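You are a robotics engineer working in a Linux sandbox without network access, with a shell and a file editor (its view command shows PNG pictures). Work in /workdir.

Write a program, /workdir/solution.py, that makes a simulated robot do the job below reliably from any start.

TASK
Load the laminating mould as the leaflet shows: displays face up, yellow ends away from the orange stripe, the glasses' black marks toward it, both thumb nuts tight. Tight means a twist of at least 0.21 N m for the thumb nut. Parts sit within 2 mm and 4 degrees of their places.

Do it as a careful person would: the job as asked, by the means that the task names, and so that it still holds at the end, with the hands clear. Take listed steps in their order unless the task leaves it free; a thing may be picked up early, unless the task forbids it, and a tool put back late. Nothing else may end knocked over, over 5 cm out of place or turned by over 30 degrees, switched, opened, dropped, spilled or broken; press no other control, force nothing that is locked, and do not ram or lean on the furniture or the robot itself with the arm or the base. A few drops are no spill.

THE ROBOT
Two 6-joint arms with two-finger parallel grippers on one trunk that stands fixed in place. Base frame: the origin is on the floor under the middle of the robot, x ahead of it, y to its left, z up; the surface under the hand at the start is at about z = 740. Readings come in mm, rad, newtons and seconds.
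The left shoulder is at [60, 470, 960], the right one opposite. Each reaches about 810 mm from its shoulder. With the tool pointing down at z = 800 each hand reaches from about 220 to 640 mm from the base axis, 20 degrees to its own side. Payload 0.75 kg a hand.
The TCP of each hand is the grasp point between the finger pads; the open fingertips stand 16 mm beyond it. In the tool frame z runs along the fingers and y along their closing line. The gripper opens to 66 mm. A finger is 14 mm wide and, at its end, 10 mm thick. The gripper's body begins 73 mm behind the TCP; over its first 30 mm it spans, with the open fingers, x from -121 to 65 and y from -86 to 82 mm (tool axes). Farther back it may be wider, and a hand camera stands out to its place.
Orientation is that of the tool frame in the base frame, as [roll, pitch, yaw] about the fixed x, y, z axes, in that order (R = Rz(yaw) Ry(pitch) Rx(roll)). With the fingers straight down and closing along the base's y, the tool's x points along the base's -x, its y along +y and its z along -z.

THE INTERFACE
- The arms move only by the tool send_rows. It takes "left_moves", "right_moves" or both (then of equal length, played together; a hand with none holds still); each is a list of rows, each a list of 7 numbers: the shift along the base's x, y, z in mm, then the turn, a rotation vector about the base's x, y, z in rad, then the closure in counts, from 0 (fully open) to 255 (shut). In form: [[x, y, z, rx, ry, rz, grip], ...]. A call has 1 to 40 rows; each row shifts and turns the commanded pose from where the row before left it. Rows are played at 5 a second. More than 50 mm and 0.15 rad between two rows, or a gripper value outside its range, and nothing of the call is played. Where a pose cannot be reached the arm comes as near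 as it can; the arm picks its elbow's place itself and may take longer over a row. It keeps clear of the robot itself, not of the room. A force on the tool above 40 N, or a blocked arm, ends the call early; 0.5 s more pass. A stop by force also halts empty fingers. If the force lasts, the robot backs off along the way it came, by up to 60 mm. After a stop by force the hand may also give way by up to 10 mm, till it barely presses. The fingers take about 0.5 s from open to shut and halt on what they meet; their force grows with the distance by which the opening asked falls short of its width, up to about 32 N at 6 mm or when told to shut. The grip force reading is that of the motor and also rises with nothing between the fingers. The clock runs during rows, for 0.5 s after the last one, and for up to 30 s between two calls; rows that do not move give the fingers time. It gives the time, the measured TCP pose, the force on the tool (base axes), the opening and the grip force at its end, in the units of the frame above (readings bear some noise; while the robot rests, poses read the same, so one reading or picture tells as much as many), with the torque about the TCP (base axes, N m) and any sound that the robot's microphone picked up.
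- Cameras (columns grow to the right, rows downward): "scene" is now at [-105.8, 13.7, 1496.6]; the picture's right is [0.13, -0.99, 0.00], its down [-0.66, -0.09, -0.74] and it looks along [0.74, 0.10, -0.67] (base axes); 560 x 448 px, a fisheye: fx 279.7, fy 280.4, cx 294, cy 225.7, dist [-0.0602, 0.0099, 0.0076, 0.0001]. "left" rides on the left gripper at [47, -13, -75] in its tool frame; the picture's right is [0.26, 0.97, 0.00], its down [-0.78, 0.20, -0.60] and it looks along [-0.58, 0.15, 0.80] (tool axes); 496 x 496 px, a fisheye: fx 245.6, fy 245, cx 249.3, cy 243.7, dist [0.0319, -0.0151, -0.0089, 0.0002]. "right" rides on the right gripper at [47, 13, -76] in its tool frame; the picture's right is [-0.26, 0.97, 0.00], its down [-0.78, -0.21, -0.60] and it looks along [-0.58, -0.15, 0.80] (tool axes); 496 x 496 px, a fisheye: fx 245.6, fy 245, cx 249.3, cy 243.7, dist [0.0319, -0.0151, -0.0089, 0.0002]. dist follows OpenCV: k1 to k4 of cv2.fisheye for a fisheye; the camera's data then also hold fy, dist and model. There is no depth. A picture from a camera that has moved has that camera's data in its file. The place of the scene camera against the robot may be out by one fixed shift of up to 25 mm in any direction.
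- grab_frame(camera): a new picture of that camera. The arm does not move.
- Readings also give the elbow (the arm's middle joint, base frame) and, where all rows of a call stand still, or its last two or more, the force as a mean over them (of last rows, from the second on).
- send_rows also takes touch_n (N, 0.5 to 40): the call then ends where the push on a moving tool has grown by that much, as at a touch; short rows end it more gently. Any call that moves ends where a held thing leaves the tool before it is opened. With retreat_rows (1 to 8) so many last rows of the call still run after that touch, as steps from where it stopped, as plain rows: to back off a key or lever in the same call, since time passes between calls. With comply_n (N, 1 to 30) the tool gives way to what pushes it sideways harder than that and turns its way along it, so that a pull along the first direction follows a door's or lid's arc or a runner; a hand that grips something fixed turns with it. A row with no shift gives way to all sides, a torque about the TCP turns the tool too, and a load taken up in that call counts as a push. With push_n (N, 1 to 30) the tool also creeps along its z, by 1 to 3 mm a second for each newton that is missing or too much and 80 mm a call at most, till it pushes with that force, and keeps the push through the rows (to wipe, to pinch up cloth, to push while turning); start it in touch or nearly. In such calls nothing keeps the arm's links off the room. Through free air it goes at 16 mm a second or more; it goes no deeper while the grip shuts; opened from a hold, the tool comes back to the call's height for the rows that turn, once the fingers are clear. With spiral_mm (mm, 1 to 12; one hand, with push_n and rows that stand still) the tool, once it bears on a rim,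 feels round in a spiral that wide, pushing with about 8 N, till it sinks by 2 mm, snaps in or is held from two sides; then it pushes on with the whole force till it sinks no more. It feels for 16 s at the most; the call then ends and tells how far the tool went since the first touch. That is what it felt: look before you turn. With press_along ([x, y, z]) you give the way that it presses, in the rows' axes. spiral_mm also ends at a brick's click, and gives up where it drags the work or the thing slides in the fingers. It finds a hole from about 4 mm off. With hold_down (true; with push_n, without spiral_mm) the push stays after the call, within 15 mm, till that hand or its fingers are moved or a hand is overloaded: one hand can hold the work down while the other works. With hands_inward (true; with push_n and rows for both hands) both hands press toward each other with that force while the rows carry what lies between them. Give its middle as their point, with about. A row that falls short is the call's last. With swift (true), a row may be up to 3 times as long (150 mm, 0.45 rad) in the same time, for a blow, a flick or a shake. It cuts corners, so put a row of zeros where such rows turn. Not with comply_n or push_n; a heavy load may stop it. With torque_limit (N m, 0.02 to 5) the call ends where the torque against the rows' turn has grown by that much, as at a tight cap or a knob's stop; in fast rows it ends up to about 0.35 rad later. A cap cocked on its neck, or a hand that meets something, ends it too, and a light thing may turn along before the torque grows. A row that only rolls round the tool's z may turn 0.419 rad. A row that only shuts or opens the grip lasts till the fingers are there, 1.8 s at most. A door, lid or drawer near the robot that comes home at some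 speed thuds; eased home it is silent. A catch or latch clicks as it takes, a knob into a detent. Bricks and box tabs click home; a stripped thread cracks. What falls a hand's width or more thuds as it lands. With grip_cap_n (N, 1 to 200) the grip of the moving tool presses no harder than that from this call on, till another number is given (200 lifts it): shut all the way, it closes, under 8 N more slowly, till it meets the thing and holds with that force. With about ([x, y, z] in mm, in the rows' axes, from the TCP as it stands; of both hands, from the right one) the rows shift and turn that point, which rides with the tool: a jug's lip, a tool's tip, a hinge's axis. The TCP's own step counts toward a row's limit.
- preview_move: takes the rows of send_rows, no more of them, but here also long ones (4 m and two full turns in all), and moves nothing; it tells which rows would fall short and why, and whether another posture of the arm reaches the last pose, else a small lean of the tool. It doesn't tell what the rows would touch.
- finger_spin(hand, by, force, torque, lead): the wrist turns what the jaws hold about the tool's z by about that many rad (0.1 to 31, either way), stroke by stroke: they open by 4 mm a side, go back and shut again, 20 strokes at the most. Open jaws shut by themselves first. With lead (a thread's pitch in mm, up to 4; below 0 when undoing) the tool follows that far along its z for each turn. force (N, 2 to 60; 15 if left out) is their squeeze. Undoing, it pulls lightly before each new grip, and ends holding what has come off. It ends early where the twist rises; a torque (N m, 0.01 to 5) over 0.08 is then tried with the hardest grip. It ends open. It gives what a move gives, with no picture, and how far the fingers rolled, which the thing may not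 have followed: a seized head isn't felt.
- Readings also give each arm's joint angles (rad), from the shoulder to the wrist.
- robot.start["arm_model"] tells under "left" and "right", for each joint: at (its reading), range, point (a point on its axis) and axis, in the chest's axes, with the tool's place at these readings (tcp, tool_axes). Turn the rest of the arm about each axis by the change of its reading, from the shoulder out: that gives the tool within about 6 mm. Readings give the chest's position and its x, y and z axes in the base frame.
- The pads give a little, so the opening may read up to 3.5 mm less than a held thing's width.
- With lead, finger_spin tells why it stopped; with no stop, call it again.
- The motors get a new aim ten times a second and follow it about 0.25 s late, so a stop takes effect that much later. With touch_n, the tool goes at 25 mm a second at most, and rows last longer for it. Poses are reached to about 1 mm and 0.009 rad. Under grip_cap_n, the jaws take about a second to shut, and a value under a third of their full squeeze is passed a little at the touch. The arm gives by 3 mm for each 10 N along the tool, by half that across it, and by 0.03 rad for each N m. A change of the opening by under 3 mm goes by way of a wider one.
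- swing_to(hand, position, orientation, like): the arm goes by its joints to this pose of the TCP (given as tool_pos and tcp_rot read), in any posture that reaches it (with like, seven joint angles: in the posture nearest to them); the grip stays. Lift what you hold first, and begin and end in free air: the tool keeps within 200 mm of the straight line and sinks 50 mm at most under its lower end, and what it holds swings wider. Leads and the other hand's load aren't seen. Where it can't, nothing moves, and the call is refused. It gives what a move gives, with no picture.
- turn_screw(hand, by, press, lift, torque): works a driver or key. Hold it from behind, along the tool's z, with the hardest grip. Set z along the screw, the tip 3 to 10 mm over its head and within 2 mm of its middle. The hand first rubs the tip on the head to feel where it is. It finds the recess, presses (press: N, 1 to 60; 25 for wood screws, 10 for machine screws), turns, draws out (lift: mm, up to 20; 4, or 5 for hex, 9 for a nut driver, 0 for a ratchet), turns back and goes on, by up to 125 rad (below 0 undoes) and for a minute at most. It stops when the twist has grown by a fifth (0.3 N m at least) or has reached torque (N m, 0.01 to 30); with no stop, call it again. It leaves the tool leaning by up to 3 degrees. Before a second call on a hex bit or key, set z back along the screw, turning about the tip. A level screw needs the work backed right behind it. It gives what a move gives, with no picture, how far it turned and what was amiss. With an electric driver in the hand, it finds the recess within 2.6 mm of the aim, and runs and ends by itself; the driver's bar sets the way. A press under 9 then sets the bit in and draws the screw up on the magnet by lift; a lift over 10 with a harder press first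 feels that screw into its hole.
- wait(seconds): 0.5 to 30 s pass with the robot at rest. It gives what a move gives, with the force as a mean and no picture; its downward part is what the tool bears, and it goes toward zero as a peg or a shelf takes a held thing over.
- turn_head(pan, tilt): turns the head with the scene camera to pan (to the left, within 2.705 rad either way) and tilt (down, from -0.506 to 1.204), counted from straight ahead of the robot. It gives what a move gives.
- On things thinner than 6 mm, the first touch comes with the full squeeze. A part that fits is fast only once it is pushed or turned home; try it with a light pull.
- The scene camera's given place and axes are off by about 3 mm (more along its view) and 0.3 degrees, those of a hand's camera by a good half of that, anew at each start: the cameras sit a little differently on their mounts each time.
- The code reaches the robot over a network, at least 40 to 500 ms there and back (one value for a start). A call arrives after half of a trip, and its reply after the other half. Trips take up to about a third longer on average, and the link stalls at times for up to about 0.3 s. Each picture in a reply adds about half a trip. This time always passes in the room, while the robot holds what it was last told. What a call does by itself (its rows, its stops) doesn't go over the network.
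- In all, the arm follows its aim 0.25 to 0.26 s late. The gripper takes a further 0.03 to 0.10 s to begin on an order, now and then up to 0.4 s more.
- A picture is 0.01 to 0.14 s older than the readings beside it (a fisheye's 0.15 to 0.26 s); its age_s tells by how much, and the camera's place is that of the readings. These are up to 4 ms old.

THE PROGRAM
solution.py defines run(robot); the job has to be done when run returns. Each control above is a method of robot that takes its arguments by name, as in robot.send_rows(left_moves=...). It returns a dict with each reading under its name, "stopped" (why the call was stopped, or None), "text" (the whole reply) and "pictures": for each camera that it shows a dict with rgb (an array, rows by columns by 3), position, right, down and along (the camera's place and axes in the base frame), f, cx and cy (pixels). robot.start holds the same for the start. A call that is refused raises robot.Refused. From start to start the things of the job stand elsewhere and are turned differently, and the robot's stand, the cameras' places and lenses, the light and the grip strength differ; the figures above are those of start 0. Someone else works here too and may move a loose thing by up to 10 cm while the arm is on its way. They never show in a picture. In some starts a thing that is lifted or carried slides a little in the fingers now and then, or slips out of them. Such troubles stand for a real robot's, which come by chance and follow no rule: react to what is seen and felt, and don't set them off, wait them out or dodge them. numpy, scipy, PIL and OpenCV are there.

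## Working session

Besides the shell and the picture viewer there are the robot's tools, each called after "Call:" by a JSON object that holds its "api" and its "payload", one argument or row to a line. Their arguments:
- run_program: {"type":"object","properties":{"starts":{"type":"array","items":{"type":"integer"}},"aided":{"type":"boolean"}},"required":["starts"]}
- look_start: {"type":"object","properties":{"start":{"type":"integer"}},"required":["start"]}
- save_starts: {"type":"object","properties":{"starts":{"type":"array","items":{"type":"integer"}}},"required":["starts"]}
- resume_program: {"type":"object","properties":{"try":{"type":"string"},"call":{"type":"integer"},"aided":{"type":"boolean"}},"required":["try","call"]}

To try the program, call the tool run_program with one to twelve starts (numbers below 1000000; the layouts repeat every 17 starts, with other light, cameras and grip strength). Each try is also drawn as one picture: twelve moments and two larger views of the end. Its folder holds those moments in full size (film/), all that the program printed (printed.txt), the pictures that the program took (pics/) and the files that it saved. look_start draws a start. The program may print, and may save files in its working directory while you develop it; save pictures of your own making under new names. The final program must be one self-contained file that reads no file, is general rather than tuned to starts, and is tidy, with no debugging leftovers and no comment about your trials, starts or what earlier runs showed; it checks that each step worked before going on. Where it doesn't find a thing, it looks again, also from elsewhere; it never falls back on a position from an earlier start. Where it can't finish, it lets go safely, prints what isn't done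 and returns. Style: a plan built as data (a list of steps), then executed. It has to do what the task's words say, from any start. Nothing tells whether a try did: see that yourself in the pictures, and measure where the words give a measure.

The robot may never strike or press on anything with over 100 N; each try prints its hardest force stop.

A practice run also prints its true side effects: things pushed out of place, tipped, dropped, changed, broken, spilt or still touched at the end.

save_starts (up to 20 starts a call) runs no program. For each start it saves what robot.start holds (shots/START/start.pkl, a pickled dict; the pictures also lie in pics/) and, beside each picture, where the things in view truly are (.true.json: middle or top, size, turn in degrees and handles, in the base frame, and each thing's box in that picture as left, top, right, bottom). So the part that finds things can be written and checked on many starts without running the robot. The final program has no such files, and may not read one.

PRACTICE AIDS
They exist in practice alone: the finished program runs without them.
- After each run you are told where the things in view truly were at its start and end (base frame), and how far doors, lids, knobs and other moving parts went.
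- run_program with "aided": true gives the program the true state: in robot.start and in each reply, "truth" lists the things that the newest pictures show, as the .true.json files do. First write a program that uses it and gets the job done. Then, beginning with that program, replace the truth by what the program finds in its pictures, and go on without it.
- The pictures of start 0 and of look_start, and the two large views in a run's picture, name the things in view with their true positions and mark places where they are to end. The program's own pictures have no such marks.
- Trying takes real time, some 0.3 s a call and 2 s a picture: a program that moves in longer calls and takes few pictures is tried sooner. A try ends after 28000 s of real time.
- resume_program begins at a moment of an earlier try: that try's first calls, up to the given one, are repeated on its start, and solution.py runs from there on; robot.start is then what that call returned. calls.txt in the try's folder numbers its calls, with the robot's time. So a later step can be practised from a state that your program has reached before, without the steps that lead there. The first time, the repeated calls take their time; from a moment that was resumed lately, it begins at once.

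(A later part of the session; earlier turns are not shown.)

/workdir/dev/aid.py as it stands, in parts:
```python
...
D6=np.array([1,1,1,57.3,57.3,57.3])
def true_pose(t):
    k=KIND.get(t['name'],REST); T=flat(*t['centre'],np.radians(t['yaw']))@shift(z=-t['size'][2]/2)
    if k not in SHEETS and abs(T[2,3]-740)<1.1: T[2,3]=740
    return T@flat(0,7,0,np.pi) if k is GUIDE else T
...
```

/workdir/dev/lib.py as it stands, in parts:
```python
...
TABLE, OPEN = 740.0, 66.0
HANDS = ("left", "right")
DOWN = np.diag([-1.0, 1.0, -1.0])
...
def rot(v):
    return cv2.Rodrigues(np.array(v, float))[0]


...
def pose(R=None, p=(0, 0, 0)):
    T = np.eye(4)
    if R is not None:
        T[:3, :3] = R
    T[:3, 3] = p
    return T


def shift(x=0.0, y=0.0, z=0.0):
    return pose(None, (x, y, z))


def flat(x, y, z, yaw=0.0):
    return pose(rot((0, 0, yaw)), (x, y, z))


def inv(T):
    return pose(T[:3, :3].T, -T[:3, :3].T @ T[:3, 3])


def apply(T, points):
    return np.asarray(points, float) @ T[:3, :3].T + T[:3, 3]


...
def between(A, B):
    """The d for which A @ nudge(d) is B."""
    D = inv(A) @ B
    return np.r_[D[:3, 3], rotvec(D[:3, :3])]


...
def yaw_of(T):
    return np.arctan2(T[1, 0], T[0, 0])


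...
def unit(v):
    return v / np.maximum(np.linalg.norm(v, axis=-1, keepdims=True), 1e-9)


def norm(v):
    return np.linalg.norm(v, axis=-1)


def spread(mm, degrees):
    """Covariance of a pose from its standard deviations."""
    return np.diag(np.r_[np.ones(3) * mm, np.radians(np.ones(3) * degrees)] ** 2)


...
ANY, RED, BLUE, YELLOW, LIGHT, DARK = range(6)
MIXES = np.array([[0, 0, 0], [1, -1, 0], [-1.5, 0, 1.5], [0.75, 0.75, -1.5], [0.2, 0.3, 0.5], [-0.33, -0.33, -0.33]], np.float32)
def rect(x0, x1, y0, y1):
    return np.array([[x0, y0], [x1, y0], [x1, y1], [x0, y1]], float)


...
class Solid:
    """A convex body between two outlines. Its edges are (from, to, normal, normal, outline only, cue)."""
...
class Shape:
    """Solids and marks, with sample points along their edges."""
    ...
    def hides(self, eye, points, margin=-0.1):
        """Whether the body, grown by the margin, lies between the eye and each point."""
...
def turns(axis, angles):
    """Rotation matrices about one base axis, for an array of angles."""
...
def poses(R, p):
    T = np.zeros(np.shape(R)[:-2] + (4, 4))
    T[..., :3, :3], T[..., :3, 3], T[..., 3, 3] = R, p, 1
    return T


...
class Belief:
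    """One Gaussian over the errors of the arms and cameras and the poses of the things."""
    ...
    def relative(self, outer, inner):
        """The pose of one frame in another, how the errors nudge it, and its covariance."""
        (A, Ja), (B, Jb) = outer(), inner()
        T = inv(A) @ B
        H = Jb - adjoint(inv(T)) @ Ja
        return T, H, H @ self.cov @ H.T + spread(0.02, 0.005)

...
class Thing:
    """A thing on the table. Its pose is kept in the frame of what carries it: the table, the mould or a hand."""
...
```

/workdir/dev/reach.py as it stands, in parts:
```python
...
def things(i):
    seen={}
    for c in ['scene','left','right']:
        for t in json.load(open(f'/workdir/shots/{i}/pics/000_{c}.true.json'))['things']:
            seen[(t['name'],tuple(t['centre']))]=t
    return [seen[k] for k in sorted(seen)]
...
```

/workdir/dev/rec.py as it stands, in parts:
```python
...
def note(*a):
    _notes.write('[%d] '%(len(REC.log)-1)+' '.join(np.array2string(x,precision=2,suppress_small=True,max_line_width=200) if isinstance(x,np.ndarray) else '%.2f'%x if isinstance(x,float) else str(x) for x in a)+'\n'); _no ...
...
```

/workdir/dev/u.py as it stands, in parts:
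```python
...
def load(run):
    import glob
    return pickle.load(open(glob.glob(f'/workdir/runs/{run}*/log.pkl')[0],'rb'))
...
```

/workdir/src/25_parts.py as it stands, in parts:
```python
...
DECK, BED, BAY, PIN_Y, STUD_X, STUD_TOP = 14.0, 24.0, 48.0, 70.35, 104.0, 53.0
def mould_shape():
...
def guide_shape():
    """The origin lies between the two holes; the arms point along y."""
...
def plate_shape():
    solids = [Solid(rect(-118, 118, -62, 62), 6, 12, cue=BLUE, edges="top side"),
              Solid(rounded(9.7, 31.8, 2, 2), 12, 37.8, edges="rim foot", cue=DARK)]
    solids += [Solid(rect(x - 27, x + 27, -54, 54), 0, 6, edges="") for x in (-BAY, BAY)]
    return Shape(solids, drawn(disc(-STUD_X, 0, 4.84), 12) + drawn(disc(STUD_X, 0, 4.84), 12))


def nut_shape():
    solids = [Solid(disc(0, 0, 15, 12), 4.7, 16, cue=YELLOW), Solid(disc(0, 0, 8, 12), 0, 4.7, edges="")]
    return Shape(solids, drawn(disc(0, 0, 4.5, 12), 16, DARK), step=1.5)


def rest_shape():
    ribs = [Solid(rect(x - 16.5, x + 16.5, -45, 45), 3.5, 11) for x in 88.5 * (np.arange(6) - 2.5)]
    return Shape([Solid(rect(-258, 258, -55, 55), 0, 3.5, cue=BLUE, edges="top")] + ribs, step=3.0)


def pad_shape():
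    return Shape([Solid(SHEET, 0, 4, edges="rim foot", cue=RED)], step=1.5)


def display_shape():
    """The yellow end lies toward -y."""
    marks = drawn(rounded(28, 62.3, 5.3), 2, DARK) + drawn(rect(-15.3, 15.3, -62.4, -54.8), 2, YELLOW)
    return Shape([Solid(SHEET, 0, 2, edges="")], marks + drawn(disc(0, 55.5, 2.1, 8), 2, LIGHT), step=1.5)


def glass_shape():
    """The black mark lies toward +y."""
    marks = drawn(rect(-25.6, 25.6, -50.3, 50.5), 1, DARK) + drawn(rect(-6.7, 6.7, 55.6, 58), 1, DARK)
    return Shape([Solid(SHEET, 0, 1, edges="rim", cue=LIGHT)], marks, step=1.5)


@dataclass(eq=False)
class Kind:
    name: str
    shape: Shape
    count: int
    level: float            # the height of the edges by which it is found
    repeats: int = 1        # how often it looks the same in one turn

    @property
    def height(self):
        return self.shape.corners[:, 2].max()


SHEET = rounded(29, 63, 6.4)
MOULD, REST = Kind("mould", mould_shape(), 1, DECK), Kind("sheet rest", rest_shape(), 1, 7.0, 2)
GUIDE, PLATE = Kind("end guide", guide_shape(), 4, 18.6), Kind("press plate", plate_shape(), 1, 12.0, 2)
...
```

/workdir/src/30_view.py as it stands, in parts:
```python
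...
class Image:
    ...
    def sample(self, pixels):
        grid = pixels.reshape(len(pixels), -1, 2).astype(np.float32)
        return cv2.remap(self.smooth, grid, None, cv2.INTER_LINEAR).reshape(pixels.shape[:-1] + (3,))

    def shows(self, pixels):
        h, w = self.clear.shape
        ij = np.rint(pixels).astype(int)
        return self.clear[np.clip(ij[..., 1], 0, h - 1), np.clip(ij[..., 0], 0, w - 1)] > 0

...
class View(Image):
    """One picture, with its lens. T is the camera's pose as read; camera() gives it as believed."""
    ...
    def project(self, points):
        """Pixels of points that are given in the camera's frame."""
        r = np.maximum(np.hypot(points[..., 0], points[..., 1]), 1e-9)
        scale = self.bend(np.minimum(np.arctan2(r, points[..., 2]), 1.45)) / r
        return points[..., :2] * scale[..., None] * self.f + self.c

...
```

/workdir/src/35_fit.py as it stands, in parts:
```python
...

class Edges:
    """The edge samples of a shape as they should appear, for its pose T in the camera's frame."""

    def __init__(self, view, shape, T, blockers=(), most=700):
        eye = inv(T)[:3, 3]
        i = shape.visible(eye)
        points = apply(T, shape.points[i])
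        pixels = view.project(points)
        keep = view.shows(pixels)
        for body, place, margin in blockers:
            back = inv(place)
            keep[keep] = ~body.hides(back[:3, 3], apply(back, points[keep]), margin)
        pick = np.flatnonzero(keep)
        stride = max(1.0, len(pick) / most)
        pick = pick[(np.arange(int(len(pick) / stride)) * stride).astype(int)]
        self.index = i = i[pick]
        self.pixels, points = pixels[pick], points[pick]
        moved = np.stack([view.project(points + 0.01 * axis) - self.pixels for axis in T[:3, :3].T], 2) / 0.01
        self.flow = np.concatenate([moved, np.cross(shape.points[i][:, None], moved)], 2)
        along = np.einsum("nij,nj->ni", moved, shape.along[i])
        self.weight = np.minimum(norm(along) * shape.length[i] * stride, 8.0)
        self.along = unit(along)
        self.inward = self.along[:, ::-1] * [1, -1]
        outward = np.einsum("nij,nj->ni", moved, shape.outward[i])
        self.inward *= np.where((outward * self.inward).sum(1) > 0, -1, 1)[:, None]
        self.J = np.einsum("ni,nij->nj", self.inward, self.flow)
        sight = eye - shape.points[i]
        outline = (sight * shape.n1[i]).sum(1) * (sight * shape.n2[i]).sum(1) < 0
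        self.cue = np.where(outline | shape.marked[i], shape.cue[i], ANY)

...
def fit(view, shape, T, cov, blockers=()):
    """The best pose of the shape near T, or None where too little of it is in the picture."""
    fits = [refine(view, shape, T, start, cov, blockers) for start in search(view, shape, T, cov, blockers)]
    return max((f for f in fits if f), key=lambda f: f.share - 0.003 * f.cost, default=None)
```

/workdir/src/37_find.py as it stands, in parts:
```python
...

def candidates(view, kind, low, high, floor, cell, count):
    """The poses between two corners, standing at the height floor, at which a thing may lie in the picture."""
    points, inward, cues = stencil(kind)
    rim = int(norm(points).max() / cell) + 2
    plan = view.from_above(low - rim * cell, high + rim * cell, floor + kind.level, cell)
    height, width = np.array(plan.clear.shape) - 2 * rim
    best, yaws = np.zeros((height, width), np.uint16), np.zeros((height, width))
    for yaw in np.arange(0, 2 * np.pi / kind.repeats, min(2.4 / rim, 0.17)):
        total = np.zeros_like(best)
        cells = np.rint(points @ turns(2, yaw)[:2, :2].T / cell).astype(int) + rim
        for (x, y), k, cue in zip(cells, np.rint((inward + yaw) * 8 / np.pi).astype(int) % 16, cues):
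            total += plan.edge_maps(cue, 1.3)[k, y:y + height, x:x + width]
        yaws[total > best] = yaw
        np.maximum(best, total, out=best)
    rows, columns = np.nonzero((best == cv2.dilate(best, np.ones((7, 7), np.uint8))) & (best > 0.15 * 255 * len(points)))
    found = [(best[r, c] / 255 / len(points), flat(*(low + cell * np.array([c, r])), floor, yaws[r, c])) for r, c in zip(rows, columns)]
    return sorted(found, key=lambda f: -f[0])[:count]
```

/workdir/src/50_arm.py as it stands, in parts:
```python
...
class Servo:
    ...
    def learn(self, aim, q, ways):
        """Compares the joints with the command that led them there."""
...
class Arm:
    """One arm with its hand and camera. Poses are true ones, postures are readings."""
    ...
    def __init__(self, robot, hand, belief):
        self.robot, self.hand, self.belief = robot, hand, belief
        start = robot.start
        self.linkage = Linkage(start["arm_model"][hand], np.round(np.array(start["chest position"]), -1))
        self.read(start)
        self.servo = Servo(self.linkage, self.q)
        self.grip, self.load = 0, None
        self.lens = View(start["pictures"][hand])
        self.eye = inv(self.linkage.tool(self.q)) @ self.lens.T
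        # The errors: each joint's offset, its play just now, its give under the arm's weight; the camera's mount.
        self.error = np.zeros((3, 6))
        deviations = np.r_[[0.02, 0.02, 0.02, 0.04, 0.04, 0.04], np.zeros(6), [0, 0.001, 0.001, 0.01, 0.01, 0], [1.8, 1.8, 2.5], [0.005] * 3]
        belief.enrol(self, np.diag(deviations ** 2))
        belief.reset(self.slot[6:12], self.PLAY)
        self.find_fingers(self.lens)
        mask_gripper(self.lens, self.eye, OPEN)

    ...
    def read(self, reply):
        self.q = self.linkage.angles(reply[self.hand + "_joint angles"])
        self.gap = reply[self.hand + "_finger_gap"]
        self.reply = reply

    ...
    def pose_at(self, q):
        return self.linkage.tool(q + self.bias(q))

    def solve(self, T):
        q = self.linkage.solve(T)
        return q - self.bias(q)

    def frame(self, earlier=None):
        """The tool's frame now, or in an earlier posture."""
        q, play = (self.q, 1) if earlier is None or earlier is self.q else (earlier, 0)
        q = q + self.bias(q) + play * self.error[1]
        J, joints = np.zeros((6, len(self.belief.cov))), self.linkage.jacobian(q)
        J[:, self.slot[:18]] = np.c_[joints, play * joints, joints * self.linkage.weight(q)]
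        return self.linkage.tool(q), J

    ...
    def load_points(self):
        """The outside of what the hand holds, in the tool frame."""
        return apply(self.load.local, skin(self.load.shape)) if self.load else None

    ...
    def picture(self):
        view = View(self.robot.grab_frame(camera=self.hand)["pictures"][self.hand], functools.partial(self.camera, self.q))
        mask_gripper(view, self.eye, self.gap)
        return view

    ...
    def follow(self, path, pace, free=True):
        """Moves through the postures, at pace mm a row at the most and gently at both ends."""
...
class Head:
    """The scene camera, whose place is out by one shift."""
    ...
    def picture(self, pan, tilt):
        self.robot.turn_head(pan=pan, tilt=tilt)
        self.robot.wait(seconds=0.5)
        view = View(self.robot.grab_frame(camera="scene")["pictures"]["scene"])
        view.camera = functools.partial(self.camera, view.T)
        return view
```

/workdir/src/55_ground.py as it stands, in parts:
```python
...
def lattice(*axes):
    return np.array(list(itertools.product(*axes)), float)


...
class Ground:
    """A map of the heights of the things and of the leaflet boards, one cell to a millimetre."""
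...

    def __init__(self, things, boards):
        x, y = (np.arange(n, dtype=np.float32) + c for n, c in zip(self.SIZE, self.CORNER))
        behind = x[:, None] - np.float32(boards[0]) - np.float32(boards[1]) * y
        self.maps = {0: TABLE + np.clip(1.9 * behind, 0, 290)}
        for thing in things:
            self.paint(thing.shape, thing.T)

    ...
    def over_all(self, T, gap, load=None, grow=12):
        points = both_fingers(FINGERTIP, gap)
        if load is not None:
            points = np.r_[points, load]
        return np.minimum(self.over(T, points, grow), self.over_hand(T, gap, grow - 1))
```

```bash
cd /workdir && python - <<'E'
s=open('src/25_parts.py').read()
s=s.replace('''@dataclass(eq=False)
class Kind:''','''def board_shape():
    """A leaflet board. Its foot runs along x and it leans back toward y."""
    foot = rect(-211.5, 211.5, 0, 2)
    return Shape([Solid(foot, 2, 284, foot + [0, 155], cue=LIGHT)], step=5.0)


def swatch(x, y, z, cue, contrast, beside):
    """A mark that tells one end from the other: points on it, points beside it, and how they differ."""
    on = np.array([[u, y, z] for u in x])
    return on, on + beside, MIXES[cue] / contrast


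@dataclass(eq=False)
class Kind:''')
s=s.replace('''    repeats: int = 1        # how often it looks the same in one turn
''','''    repeats: int = 1        # how often it looks the same in one turn
    mark: tuple = None
''')
s=s[:s.index('MOULD, REST = ')]+'''BOARD = Kind("leaflet", board_shape(), 1, 2.0)
REST = Kind("sheet rest", rest_shape(), 1, 7.0, 2)
MOULD = Kind("mould", mould_shape(), 1, DECK, mark=swatch(range(-110, 111, 20), 81.6, DECK, RED, 20, (0, -12, 0)))
GUIDE = Kind("end guide", guide_shape(), 4, 18.6)
PAD = Kind("pad", pad_shape(), 2, 4.0, 2)
DISPLAY = Kind("display", display_shape(), 2, 2.0, mark=swatch(range(-12, 13, 4), -58.6, 2, YELLOW, 60, (0, 9, 0)))
GLASS = Kind("glass", glass_shape(), 2, 1.0, mark=swatch(range(-4, 5, 2), 56.8, 1, DARK, 50, (14, 0, 0)))
PLATE = Kind("press plate", plate_shape(), 1, 12.0, 2)
NUT = Kind("thumb nut", nut_shape(), 2, 16.0, 12)
SHEETS = (PAD, DISPLAY, GLASS)
HALF_TURN = flat(0, 0, 0, np.pi)
'''
open('src/25_parts.py','w').write(s)
s=open('src/37_find.py').read()
s=s.replace('def candidates(view, kind, low, high, floor, cell, count):','def candidates(view, kind, low, high, floor, cell, count, turned=None):')
s=s.replace('for yaw in np.arange(0, 2 * np.pi / kind.repeats, min(2.4 / rim, 0.17)):','for yaw in np.arange(*turned or (0, 2 * np.pi / kind.repeats), min(2.4 / rim, 0.17)):')
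s+='''

def unhidden(view, points, blockers):
    """Which of the points, given in the camera's frame, the picture shows."""
    keep = view.shows(view.project(points))
    for body, place, margin, beyond in blockers:
        back = inv(place)
        keep[keep] = ~body.hides(back[:3, 3], apply(back, points[keep] * (1 + beyond)), margin)
    return keep


def facing(view, kind, T, blockers=()):
    """From 2, if the thing's mark is at the end where the pose T has it, to -2, if it is at the other."""
    on, beside, mix = kind.mark
    verdict = 0.0
    for sign, end in ((1, T), (-1, T @ HALF_TURN)):
        a, b = apply(end, on), apply(end, beside)
        keep = unhidden(view, a, blockers) & unhidden(view, b, blockers)
        if keep.sum() >= 3:
            near = np.array([view.project(apply(end, on[keep] + [0, y, 0])) for y in (-1.2, 0, 1.2)])
            contrast = np.median((view.sample(near) @ mix).max(0) - view.sample(view.project(b[keep])) @ mix)
            verdict += sign * np.clip(2 * contrast - 1, -1, 1)
    return verdict
'''
open('src/37_find.py','w').write(s)
s=open('src/35_fit.py').read()
s=s.replace('''        keep = view.shows(pixels)
        for body, place, margin in blockers:
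            back = inv(place)
            keep[keep] = ~body.hides(back[:3, 3], apply(back, points[keep]), margin)
        pick = np.flatnonzero(keep)
''','''        pick = np.flatnonzero(unhidden(view, points, blockers))
''')
# move unhidden before Edges
f=open('src/37_find.py').read(); a=f.index('def unhidden'); b=f.index('def facing'); blk=f[a:b]; open('src/37_find.py','w').write(f[:a]+f[b:])
s=s.replace('class Edges:',blk+'class Edges:')
open('src/35_fit.py','w').write(s)
s=open('src/50_arm.py').read()
s=s.replace('''        self.grip, self.load = 0, None
''','''        self.grip, self.load = 0, None
        side = np.sign(self.linkage.shoulder[1])
        self.parked = self.linkage.solve(pose(rot((0, 0, 0.5 * side)) @ DOWN, self.linkage.shoulder + [210, 130 * side, 60]))
''')
open('src/50_arm.py','w').write(s)
E
cat > src/60_bench.py <<'E'

# ---------------------------------------------------------------- the bench: arms, things, looking and travelling

class Trouble(Exception):
    """A step did not go as meant."""


def sight_noise(T):
    """What a picture cannot be trusted with, for a thing at T in the camera's frame."""
    way, far = unit(inv(T)[:3, 3]), norm(T[:3, 3])
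    noise = spread(0.05 + 0.0012 * far, 0.15)
    noise[:3, :3] += np.outer(way, way) * (0.004 * far) ** 2
    return noise


class Bench:
    """What the robot knows of its table, and its ways of looking and of getting about."""

    def __init__(self, robot):
        self.robot, self.belief = robot, Belief()
        self.arms = [Arm(robot, hand, self.belief) for hand in HANDS]
        self.head = Head(robot, self.belief)
        self.things, self.board, self.mould = [], None, None
        self.random = np.random.default_rng(0)

    def add(self, kind, T, cov):
        self.things.append(Thing(self.belief, kind, T, cov))
        return self.things[-1]

    def all(self, *kinds):
        return [thing for thing in self.things if thing.kind in kinds]

    def ground(self, *without):
        return Ground([t for t in self.things if t not in without and t.carrier not in self.arms], self.board)

    def blockers(self, view, T, shape, but=None, through=()):
        """What may hide a shape at T in the camera's frame. Kinds in through do so even from just behind it."""
        camera, centre = inv(view.camera()[0]), apply(T, shape.centre)
        found = []
        for thing in self.things:
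            place = camera @ thing.T
            other = apply(place, thing.shape.centre)
            apart = np.arccos(np.clip(unit(centre) @ unit(other), -1, 1))
            if thing is not but and apart < 1.2 * (shape.radius / norm(centre) + thing.shape.radius / norm(other)):
                found.append((thing.shape, place, *((2.0, 0.2) if thing.kind in through else (-0.2, 0))))
        return found

    def sight(self, view, thing, least=0.5, slack=0):
        """Fits a thing to a picture and, if the fit is good, learns from it. Gives the fit and whether it was good."""
        T, _, cov = self.belief.relative(view.camera, thing.frame)
        noise = sight_noise(T) + slack
        found = fit(view, thing.shape, T, cov + noise, self.blockers(view, T, thing.shape, thing))
        good = bool(found) and found.share > least and found.support > 60 and found.cost < 30
        if found:
            note('  fit', thing.kind.name, 'share', found.share, 'sup', int(found.support), 'cost', found.cost, between(T, found.T) * [1, 1, 1, 57, 57, 57], '' if good else 'BAD')
        if good:
            self.belief.learn(view.camera, thing.frame, found.T, found.info, noise)
        return found, good

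    def travel(self, arm, goal, margin=20):
        """Moves to a posture, no higher than it takes to pass over everything. The other arm makes way first."""
        for other in self.arms:
            if other is not arm and goal is not arm.parked and np.abs(other.q - other.parked).max() > 0.1:
                self.travel(other, other.parked)
        path = arm.q + (goal - arm.q) * np.linspace(0, 1, 60)[:, None]
        tools = arm.pose_at(path)
        room = self.ground().over_all(tools, arm.gap, arm.load_points())
        run = np.r_[0, np.cumsum(norm(np.diff(tools[:, :3, 3], axis=0)) + 100 * norm(np.diff(tools[:, :3, :3], axis=0)).max(1))]
        wanted = np.minimum(margin, np.maximum(np.minimum(room[0] + run / 2, room[-1] + (run[-1] - run) / 2), 8))
        lift = np.maximum(np.maximum(wanted - room, 0) - 0.5 * np.abs(run[:, None] - run), 0).max(1)
        tools = np.concatenate([shift(z=h) @ T[None] for T, h in [(tools[0], lift[0] / 2), *zip(tools, lift), (tools[-1], lift[-1] / 2)]])
        path = np.vstack([arm.solve(tools), goal])
        return arm.follow(path, 30 if arm.load else 45)

    def outlooks(self, arm, centres, near, far, count=3000):
        """Random postures from which the hand's camera has one of the points in the free part of its picture."""
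        draw, centres = self.random.uniform, self.random.choice(centres, count)
        heading = np.arctan2(*(centres - arm.linkage.shoulder).T[1::-1]) + draw(-1.2, 1.2, count)
        R = turns(2, heading) @ turns(1, draw(-0.9, 0.3, count)) @ DOWN @ turns(2, draw(-np.pi, np.pi, count))
        ways = unit(np.c_[draw(-0.5, 0.35, count), draw(-0.4, 0.4, count), np.ones(count)])
        offsets = arm.eye[:3, 3] + ways * draw(near, far, count)[:, None]
        q = arm.solve(poses(R, centres - np.einsum("nij,nj->ni", R, offsets)))
        q = q[arm.linkage.room(q) > 0.02]
        return q[self.ground().over_all(arm.pose_at(q), arm.gap, arm.load_points()) > 25]

    def prospects(self, arm, q, points):
        """For each posture and point: whether the picture would show it, how steeply and from how far."""
        cameras = arm.pose_at(q) @ arm.eye
        sights = points - cameras[:, None, :3, 3]
        return arm.lens.shows(arm.lens.project(sights @ cameras[:, :3, :3])), -unit(sights)[..., 2], norm(sights)

    def view_of(self, arm, points, near, far, earlier=()):
        """Takes a picture of the points from a posture that is not far away and differs from the earlier ones."""
        q = self.outlooks(arm, points.mean(0)[None], near, far)
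        if not len(q):
            raise Trouble("no place to look from")
        shown, steep, distance = self.prospects(arm, q, points)
        score = (shown * steep * np.sqrt(near / distance)).mean(1) - 0.03 * norm((q - arm.q) * [2, 2, 2, 1, 1, 0.6])
        for other in earlier:
            score -= 0.4 * np.exp(-norm((q - other) * [2, 2, 2, 1.5, 1.5, 0.7]) ** 2)
        self.travel(arm, q[score.argmax()])
        return arm.picture()

    def survey(self, low, high):
        """Takes pictures with the hands' cameras, till they show each place between two corners twice."""
        cells = lattice(np.arange(low[0], high[0], 25), np.arange(low[1], high[1], 25), (TABLE + 10,))
        cells = cells[self.ground(*self.things).height(cells, 12) <= TABLE]
        wanting, views = np.full(len(cells), 2.0), []
        for arm in sorted(self.arms, key=lambda a: -norm(a.q - a.parked)):
            side = cells[:, 1] * np.sign(arm.linkage.shoulder[1]) > -30
            if not side.any():
                continue
            q = self.outlooks(arm, cells[side], 220, 330)
            shown, steep, distance = self.prospects(arm, q, cells)
            worth = shown * np.clip((steep - 0.6) / 0.2, 0, 1) * np.clip((420 - distance) / 120, 0, 1)
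            chosen = []
            while len(chosen) < 9:
                gain = np.minimum(worth, wanting)[:, side].sum(1)
                if gain.max() < 6:
                    break
                chosen.append(q[gain.argmax()])
                wanting = np.maximum(wanting - worth[gain.argmax()], 0)
                worth[norm(q - chosen[-1]) < 0.4] = 0
            while chosen:
                self.travel(arm, chosen.pop(np.argmin([norm(goal - arm.q) for goal in chosen])))
                views.append(arm.picture())
                self.sight(views[-1], self.mould)
        return views
E
cat > src/65_stock.py <<'E'

# ---------------------------------------------------------------- taking stock of the table

LOW, HIGH = np.array([240.0, -520.0]), np.array([760.0, 560.0])


def overview(bench, view, kind, low, high, turned=None):
    """Where a big thing lies in a picture of the head's camera, or None."""
    camera, fits = view.camera()[0], []
    for _, T in candidates(view, kind, low, high, TABLE, 3.5, 6, turned):
        wide = spread([25 if kind is BOARD else 6, 6, 12 if kind is BOARD else 1], [0.2, 0.2, 3])
        found = fit(view, kind.shape, inv(camera) @ T, wide)
        if found and found.share > 0.47 and found.support > 100:
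            fits.append(found)
    if not fits:
        return None
    T = max(fits, key=lambda f: f.share * f.support ** 0.5).T
    T = camera @ T @ (HALF_TURN if kind.mark and facing(view, kind, T) < 0 else np.eye(4))
    return flat(*T[:2, 3], TABLE, yaw_of(T))


def find_mould(bench):
    """Finds the mould and the leaflets with the head's camera."""
    for arm in bench.arms:
        bench.travel(arm, arm.parked)
    for pan, tilt in ((0, 0.8), (0.35, 0.85), (-0.35, 0.85), (0, 1.05), (0, 0.55)):
        view = bench.head.picture(pan, tilt)
        T = overview(bench, view, MOULD, LOW, HIGH)
        if T is not None:
            bench.mould = bench.add(MOULD, T, spread([20, 20, 0.1], [0.03, 0.03, 2]))
            bench.sight(view, bench.mould, 0.45)
            bench.board = overview(bench, view, BOARD, np.array([600.0, -600.0]), np.array([900.0, 600.0]), (-1.72, -1.42))
            return view
    raise Trouble("the mould is not to be seen")


def calibrate(bench, arm):
    """Shows the mould to a hand's camera from several sides, which tells the errors of the arm."""
    postures, views = [], []
    for _ in range(9):
        points = apply(bench.mould.T, lattice((-110, -40, 40, 110), (-75, 0, 75), (DECK,)))
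        view = bench.view_of(arm, points, *((170, 290) if views else (260, 330)), postures)
        postures.append(arm.q)
        if bench.sight(view, bench.mould)[1]:
            views.append(view)
        if len(views) == 5:
            return views
    raise Trouble(f"the {arm.hand} hand's camera does not find the mould")
E
python - <<'E'
s=open('/workdir/src/55_ground.py').read()
s=s.replace('''    def __init__(self, things, boards):
        x, y = (np.arange(n, dtype=np.float32) + c for n, c in zip(self.SIZE, self.CORNER))
        behind = x[:, None] - np.float32(boards[0]) - np.float32(boards[1]) * y
        self.maps = {0: TABLE + np.clip(1.9 * behind, 0, 290)}
''','''    def __init__(self, things, board):
        x, y = (np.arange(n, dtype=np.float32) + np.float32(c) for n, c in zip(self.SIZE, self.CORNER))
        a, b, _, c = np.float32((0, 0, 0, 0) if board is None else inv(board)[1])
        self.maps = {0: TABLE + np.clip(1.9 * (a * x[:, None] + b * y + c), 0, 290)}
''')
open('/workdir/src/55_ground.py','w').write(s)
E
cat > dev/e5.py <<'E'

def run(robot):
    B=Bench(robot); v=find_mould(B); note('mould',B.mould.T[:3,3],np.degrees(yaw_of(B.mould.T)),'board',None if B.board is None else (B.board[:2,3].round(),np.degrees(yaw_of(B.board)).round(1)))
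    for a in B.arms: calibrate(B,a)
    B.board=overview(B,v,BOARD,np.array([600.0, -600.0]), np.array([900.0, 600.0]), (-1.72, -1.42))
    note('mould',B.mould.T[:3,3],np.degrees(yaw_of(B.mould.T)),'board',None if B.board is None else (B.board[:2,3].round(),np.degrees(yaw_of(B.board)).round(1)),B.head.error)
    global VIEWS,BENCH
    BENCH=B; VIEWS=B.survey(LOW,HIGH); note(len(VIEWS))
E
python dev/build.py dev/e5.py dev/rec.py; cd dev; cat > t18.py <<'E'
from ba import *; from reach import things; import json,time,lib
lib.note=lambda *a:None
exec(open('aid.py').read())
for i in range(17):
    v=View(pickle.load(open(f'../shots/{i}/start.pkl','rb'))['pictures']['scene']); v.camera=lambda:(v.T,None)
    T=overview(None,v,MOULD,LOW,HIGH); W=true_pose([t for t in things(i) if t['name']=='laminating mould'][0])
    Bd=overview(None,v,BOARD,np.array([600.0, -600.0]), np.array([900.0, 600.0]), (-1.72, -1.42))
    print(i,(between(W,T)*D6)[[0,1,5]].round(),facing(v,MOULD,inv(v.T)@T),None if Bd is None else (Bd[:2,3].round(),np.degrees(yaw_of(Bd)).round(1)))
E
python t18.py
```

```text
0 [ 5. 10.  0.] 1.7151303 None
1 [ 4. 10.  0.] 1.6723104 (array([ 780., -545.]), np.float64(-89.9))
2 [10. 18.  0.] 1.8969433 (array([ 784., -638.]), np.float64(-90.1))
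3 [ 5. -1. -0.] 1.791739 None
4 [ 0.  4. -0.] 1.844954 None
5 [-8. 17. -0.] 1.651351 (array([724.,  -7.]), np.float64(-90.5))
6 [ 9. -1.  0.] 1.5248616 None
7 [-4. 13.  1.] 1.5564654 (array([ 783., -648.]), np.float64(-88.9))
8 [-12.   6.  -0.] 1.6215675 (array([ 756., -709.]), np.float64(-93.1))
9 [-7. -5.  0.] 1.709382 (array([ 685., -625.]), np.float64(-89.6))
10 [1. 7. 1.] 1.639272 (array([ 777., -653.]), np.float64(-89.6))
11 [-2. -0.  0.] 1.7218254 (array([ 745., -618.]), np.float64(-93.4))
12 [12.  9.  0.] 1.6464651 (array([719., 100.]), np.float64(-87.1))
13 [ 1.  1. -0.] 1.715672 (array([ 720., -579.]), np.float64(-90.0))
14 [9. 5. 0.] 1.8692203 None
15 [ 2. -1. -0.] 1.7835324 (array([ 767., -630.]), np.float64(-90.3))
16 [3. 4. 0.] 1.4211838 (array([718.,  60.]), np.float64(-91.2))
```

```bash
cd /workdir && wc -l src/*.py dev/*.py
```

```text
    88 src/10_math.py
   116 src/20_solids.py
   100 src/25_parts.py
    88 src/30_view.py
    43 src/32_fingers.py
   135 src/35_fit.py
    45 src/37_find.py
    88 src/40_linkage.py
    90 src/45_belief.py
   207 src/50_arm.py
    84 src/55_ground.py
   128 src/60_bench.py
    48 src/65_stock.py
    74 dev/aid.py
    84 dev/ba.py
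     5 dev/build.py
    31 dev/e1.py
    46 dev/e2.py
    38 dev/e3.py
    14 dev/e4.py
     8 dev/e5.py
    20 dev/head.py
    38 dev/kin.py
    17 dev/layouts.py
  1260 dev/lib.py
    40 dev/reach.py
    19 dev/rec.py
    22 dev/replay.py
    13 dev/sv.py
    26 dev/t1.py
    20 dev/t10.py
    33 dev/t11.py
    34 dev/t12.py
     5 dev/t13.py
    17 dev/t14.py
    13 dev/t15.py
    21 dev/t16.py
    12 dev/t17.py
     8 dev/t18.py
    11 dev/t19.py
    44 dev/t2.py
    36 dev/t3.py
    17 dev/t4.py
    28 dev/t5.py
    18 dev/t6.py
    25 dev/t7.py
    12 dev/t8.py
    33 dev/t9.py
    24 dev/u.py
    15 dev/v.py
  3441 total
```

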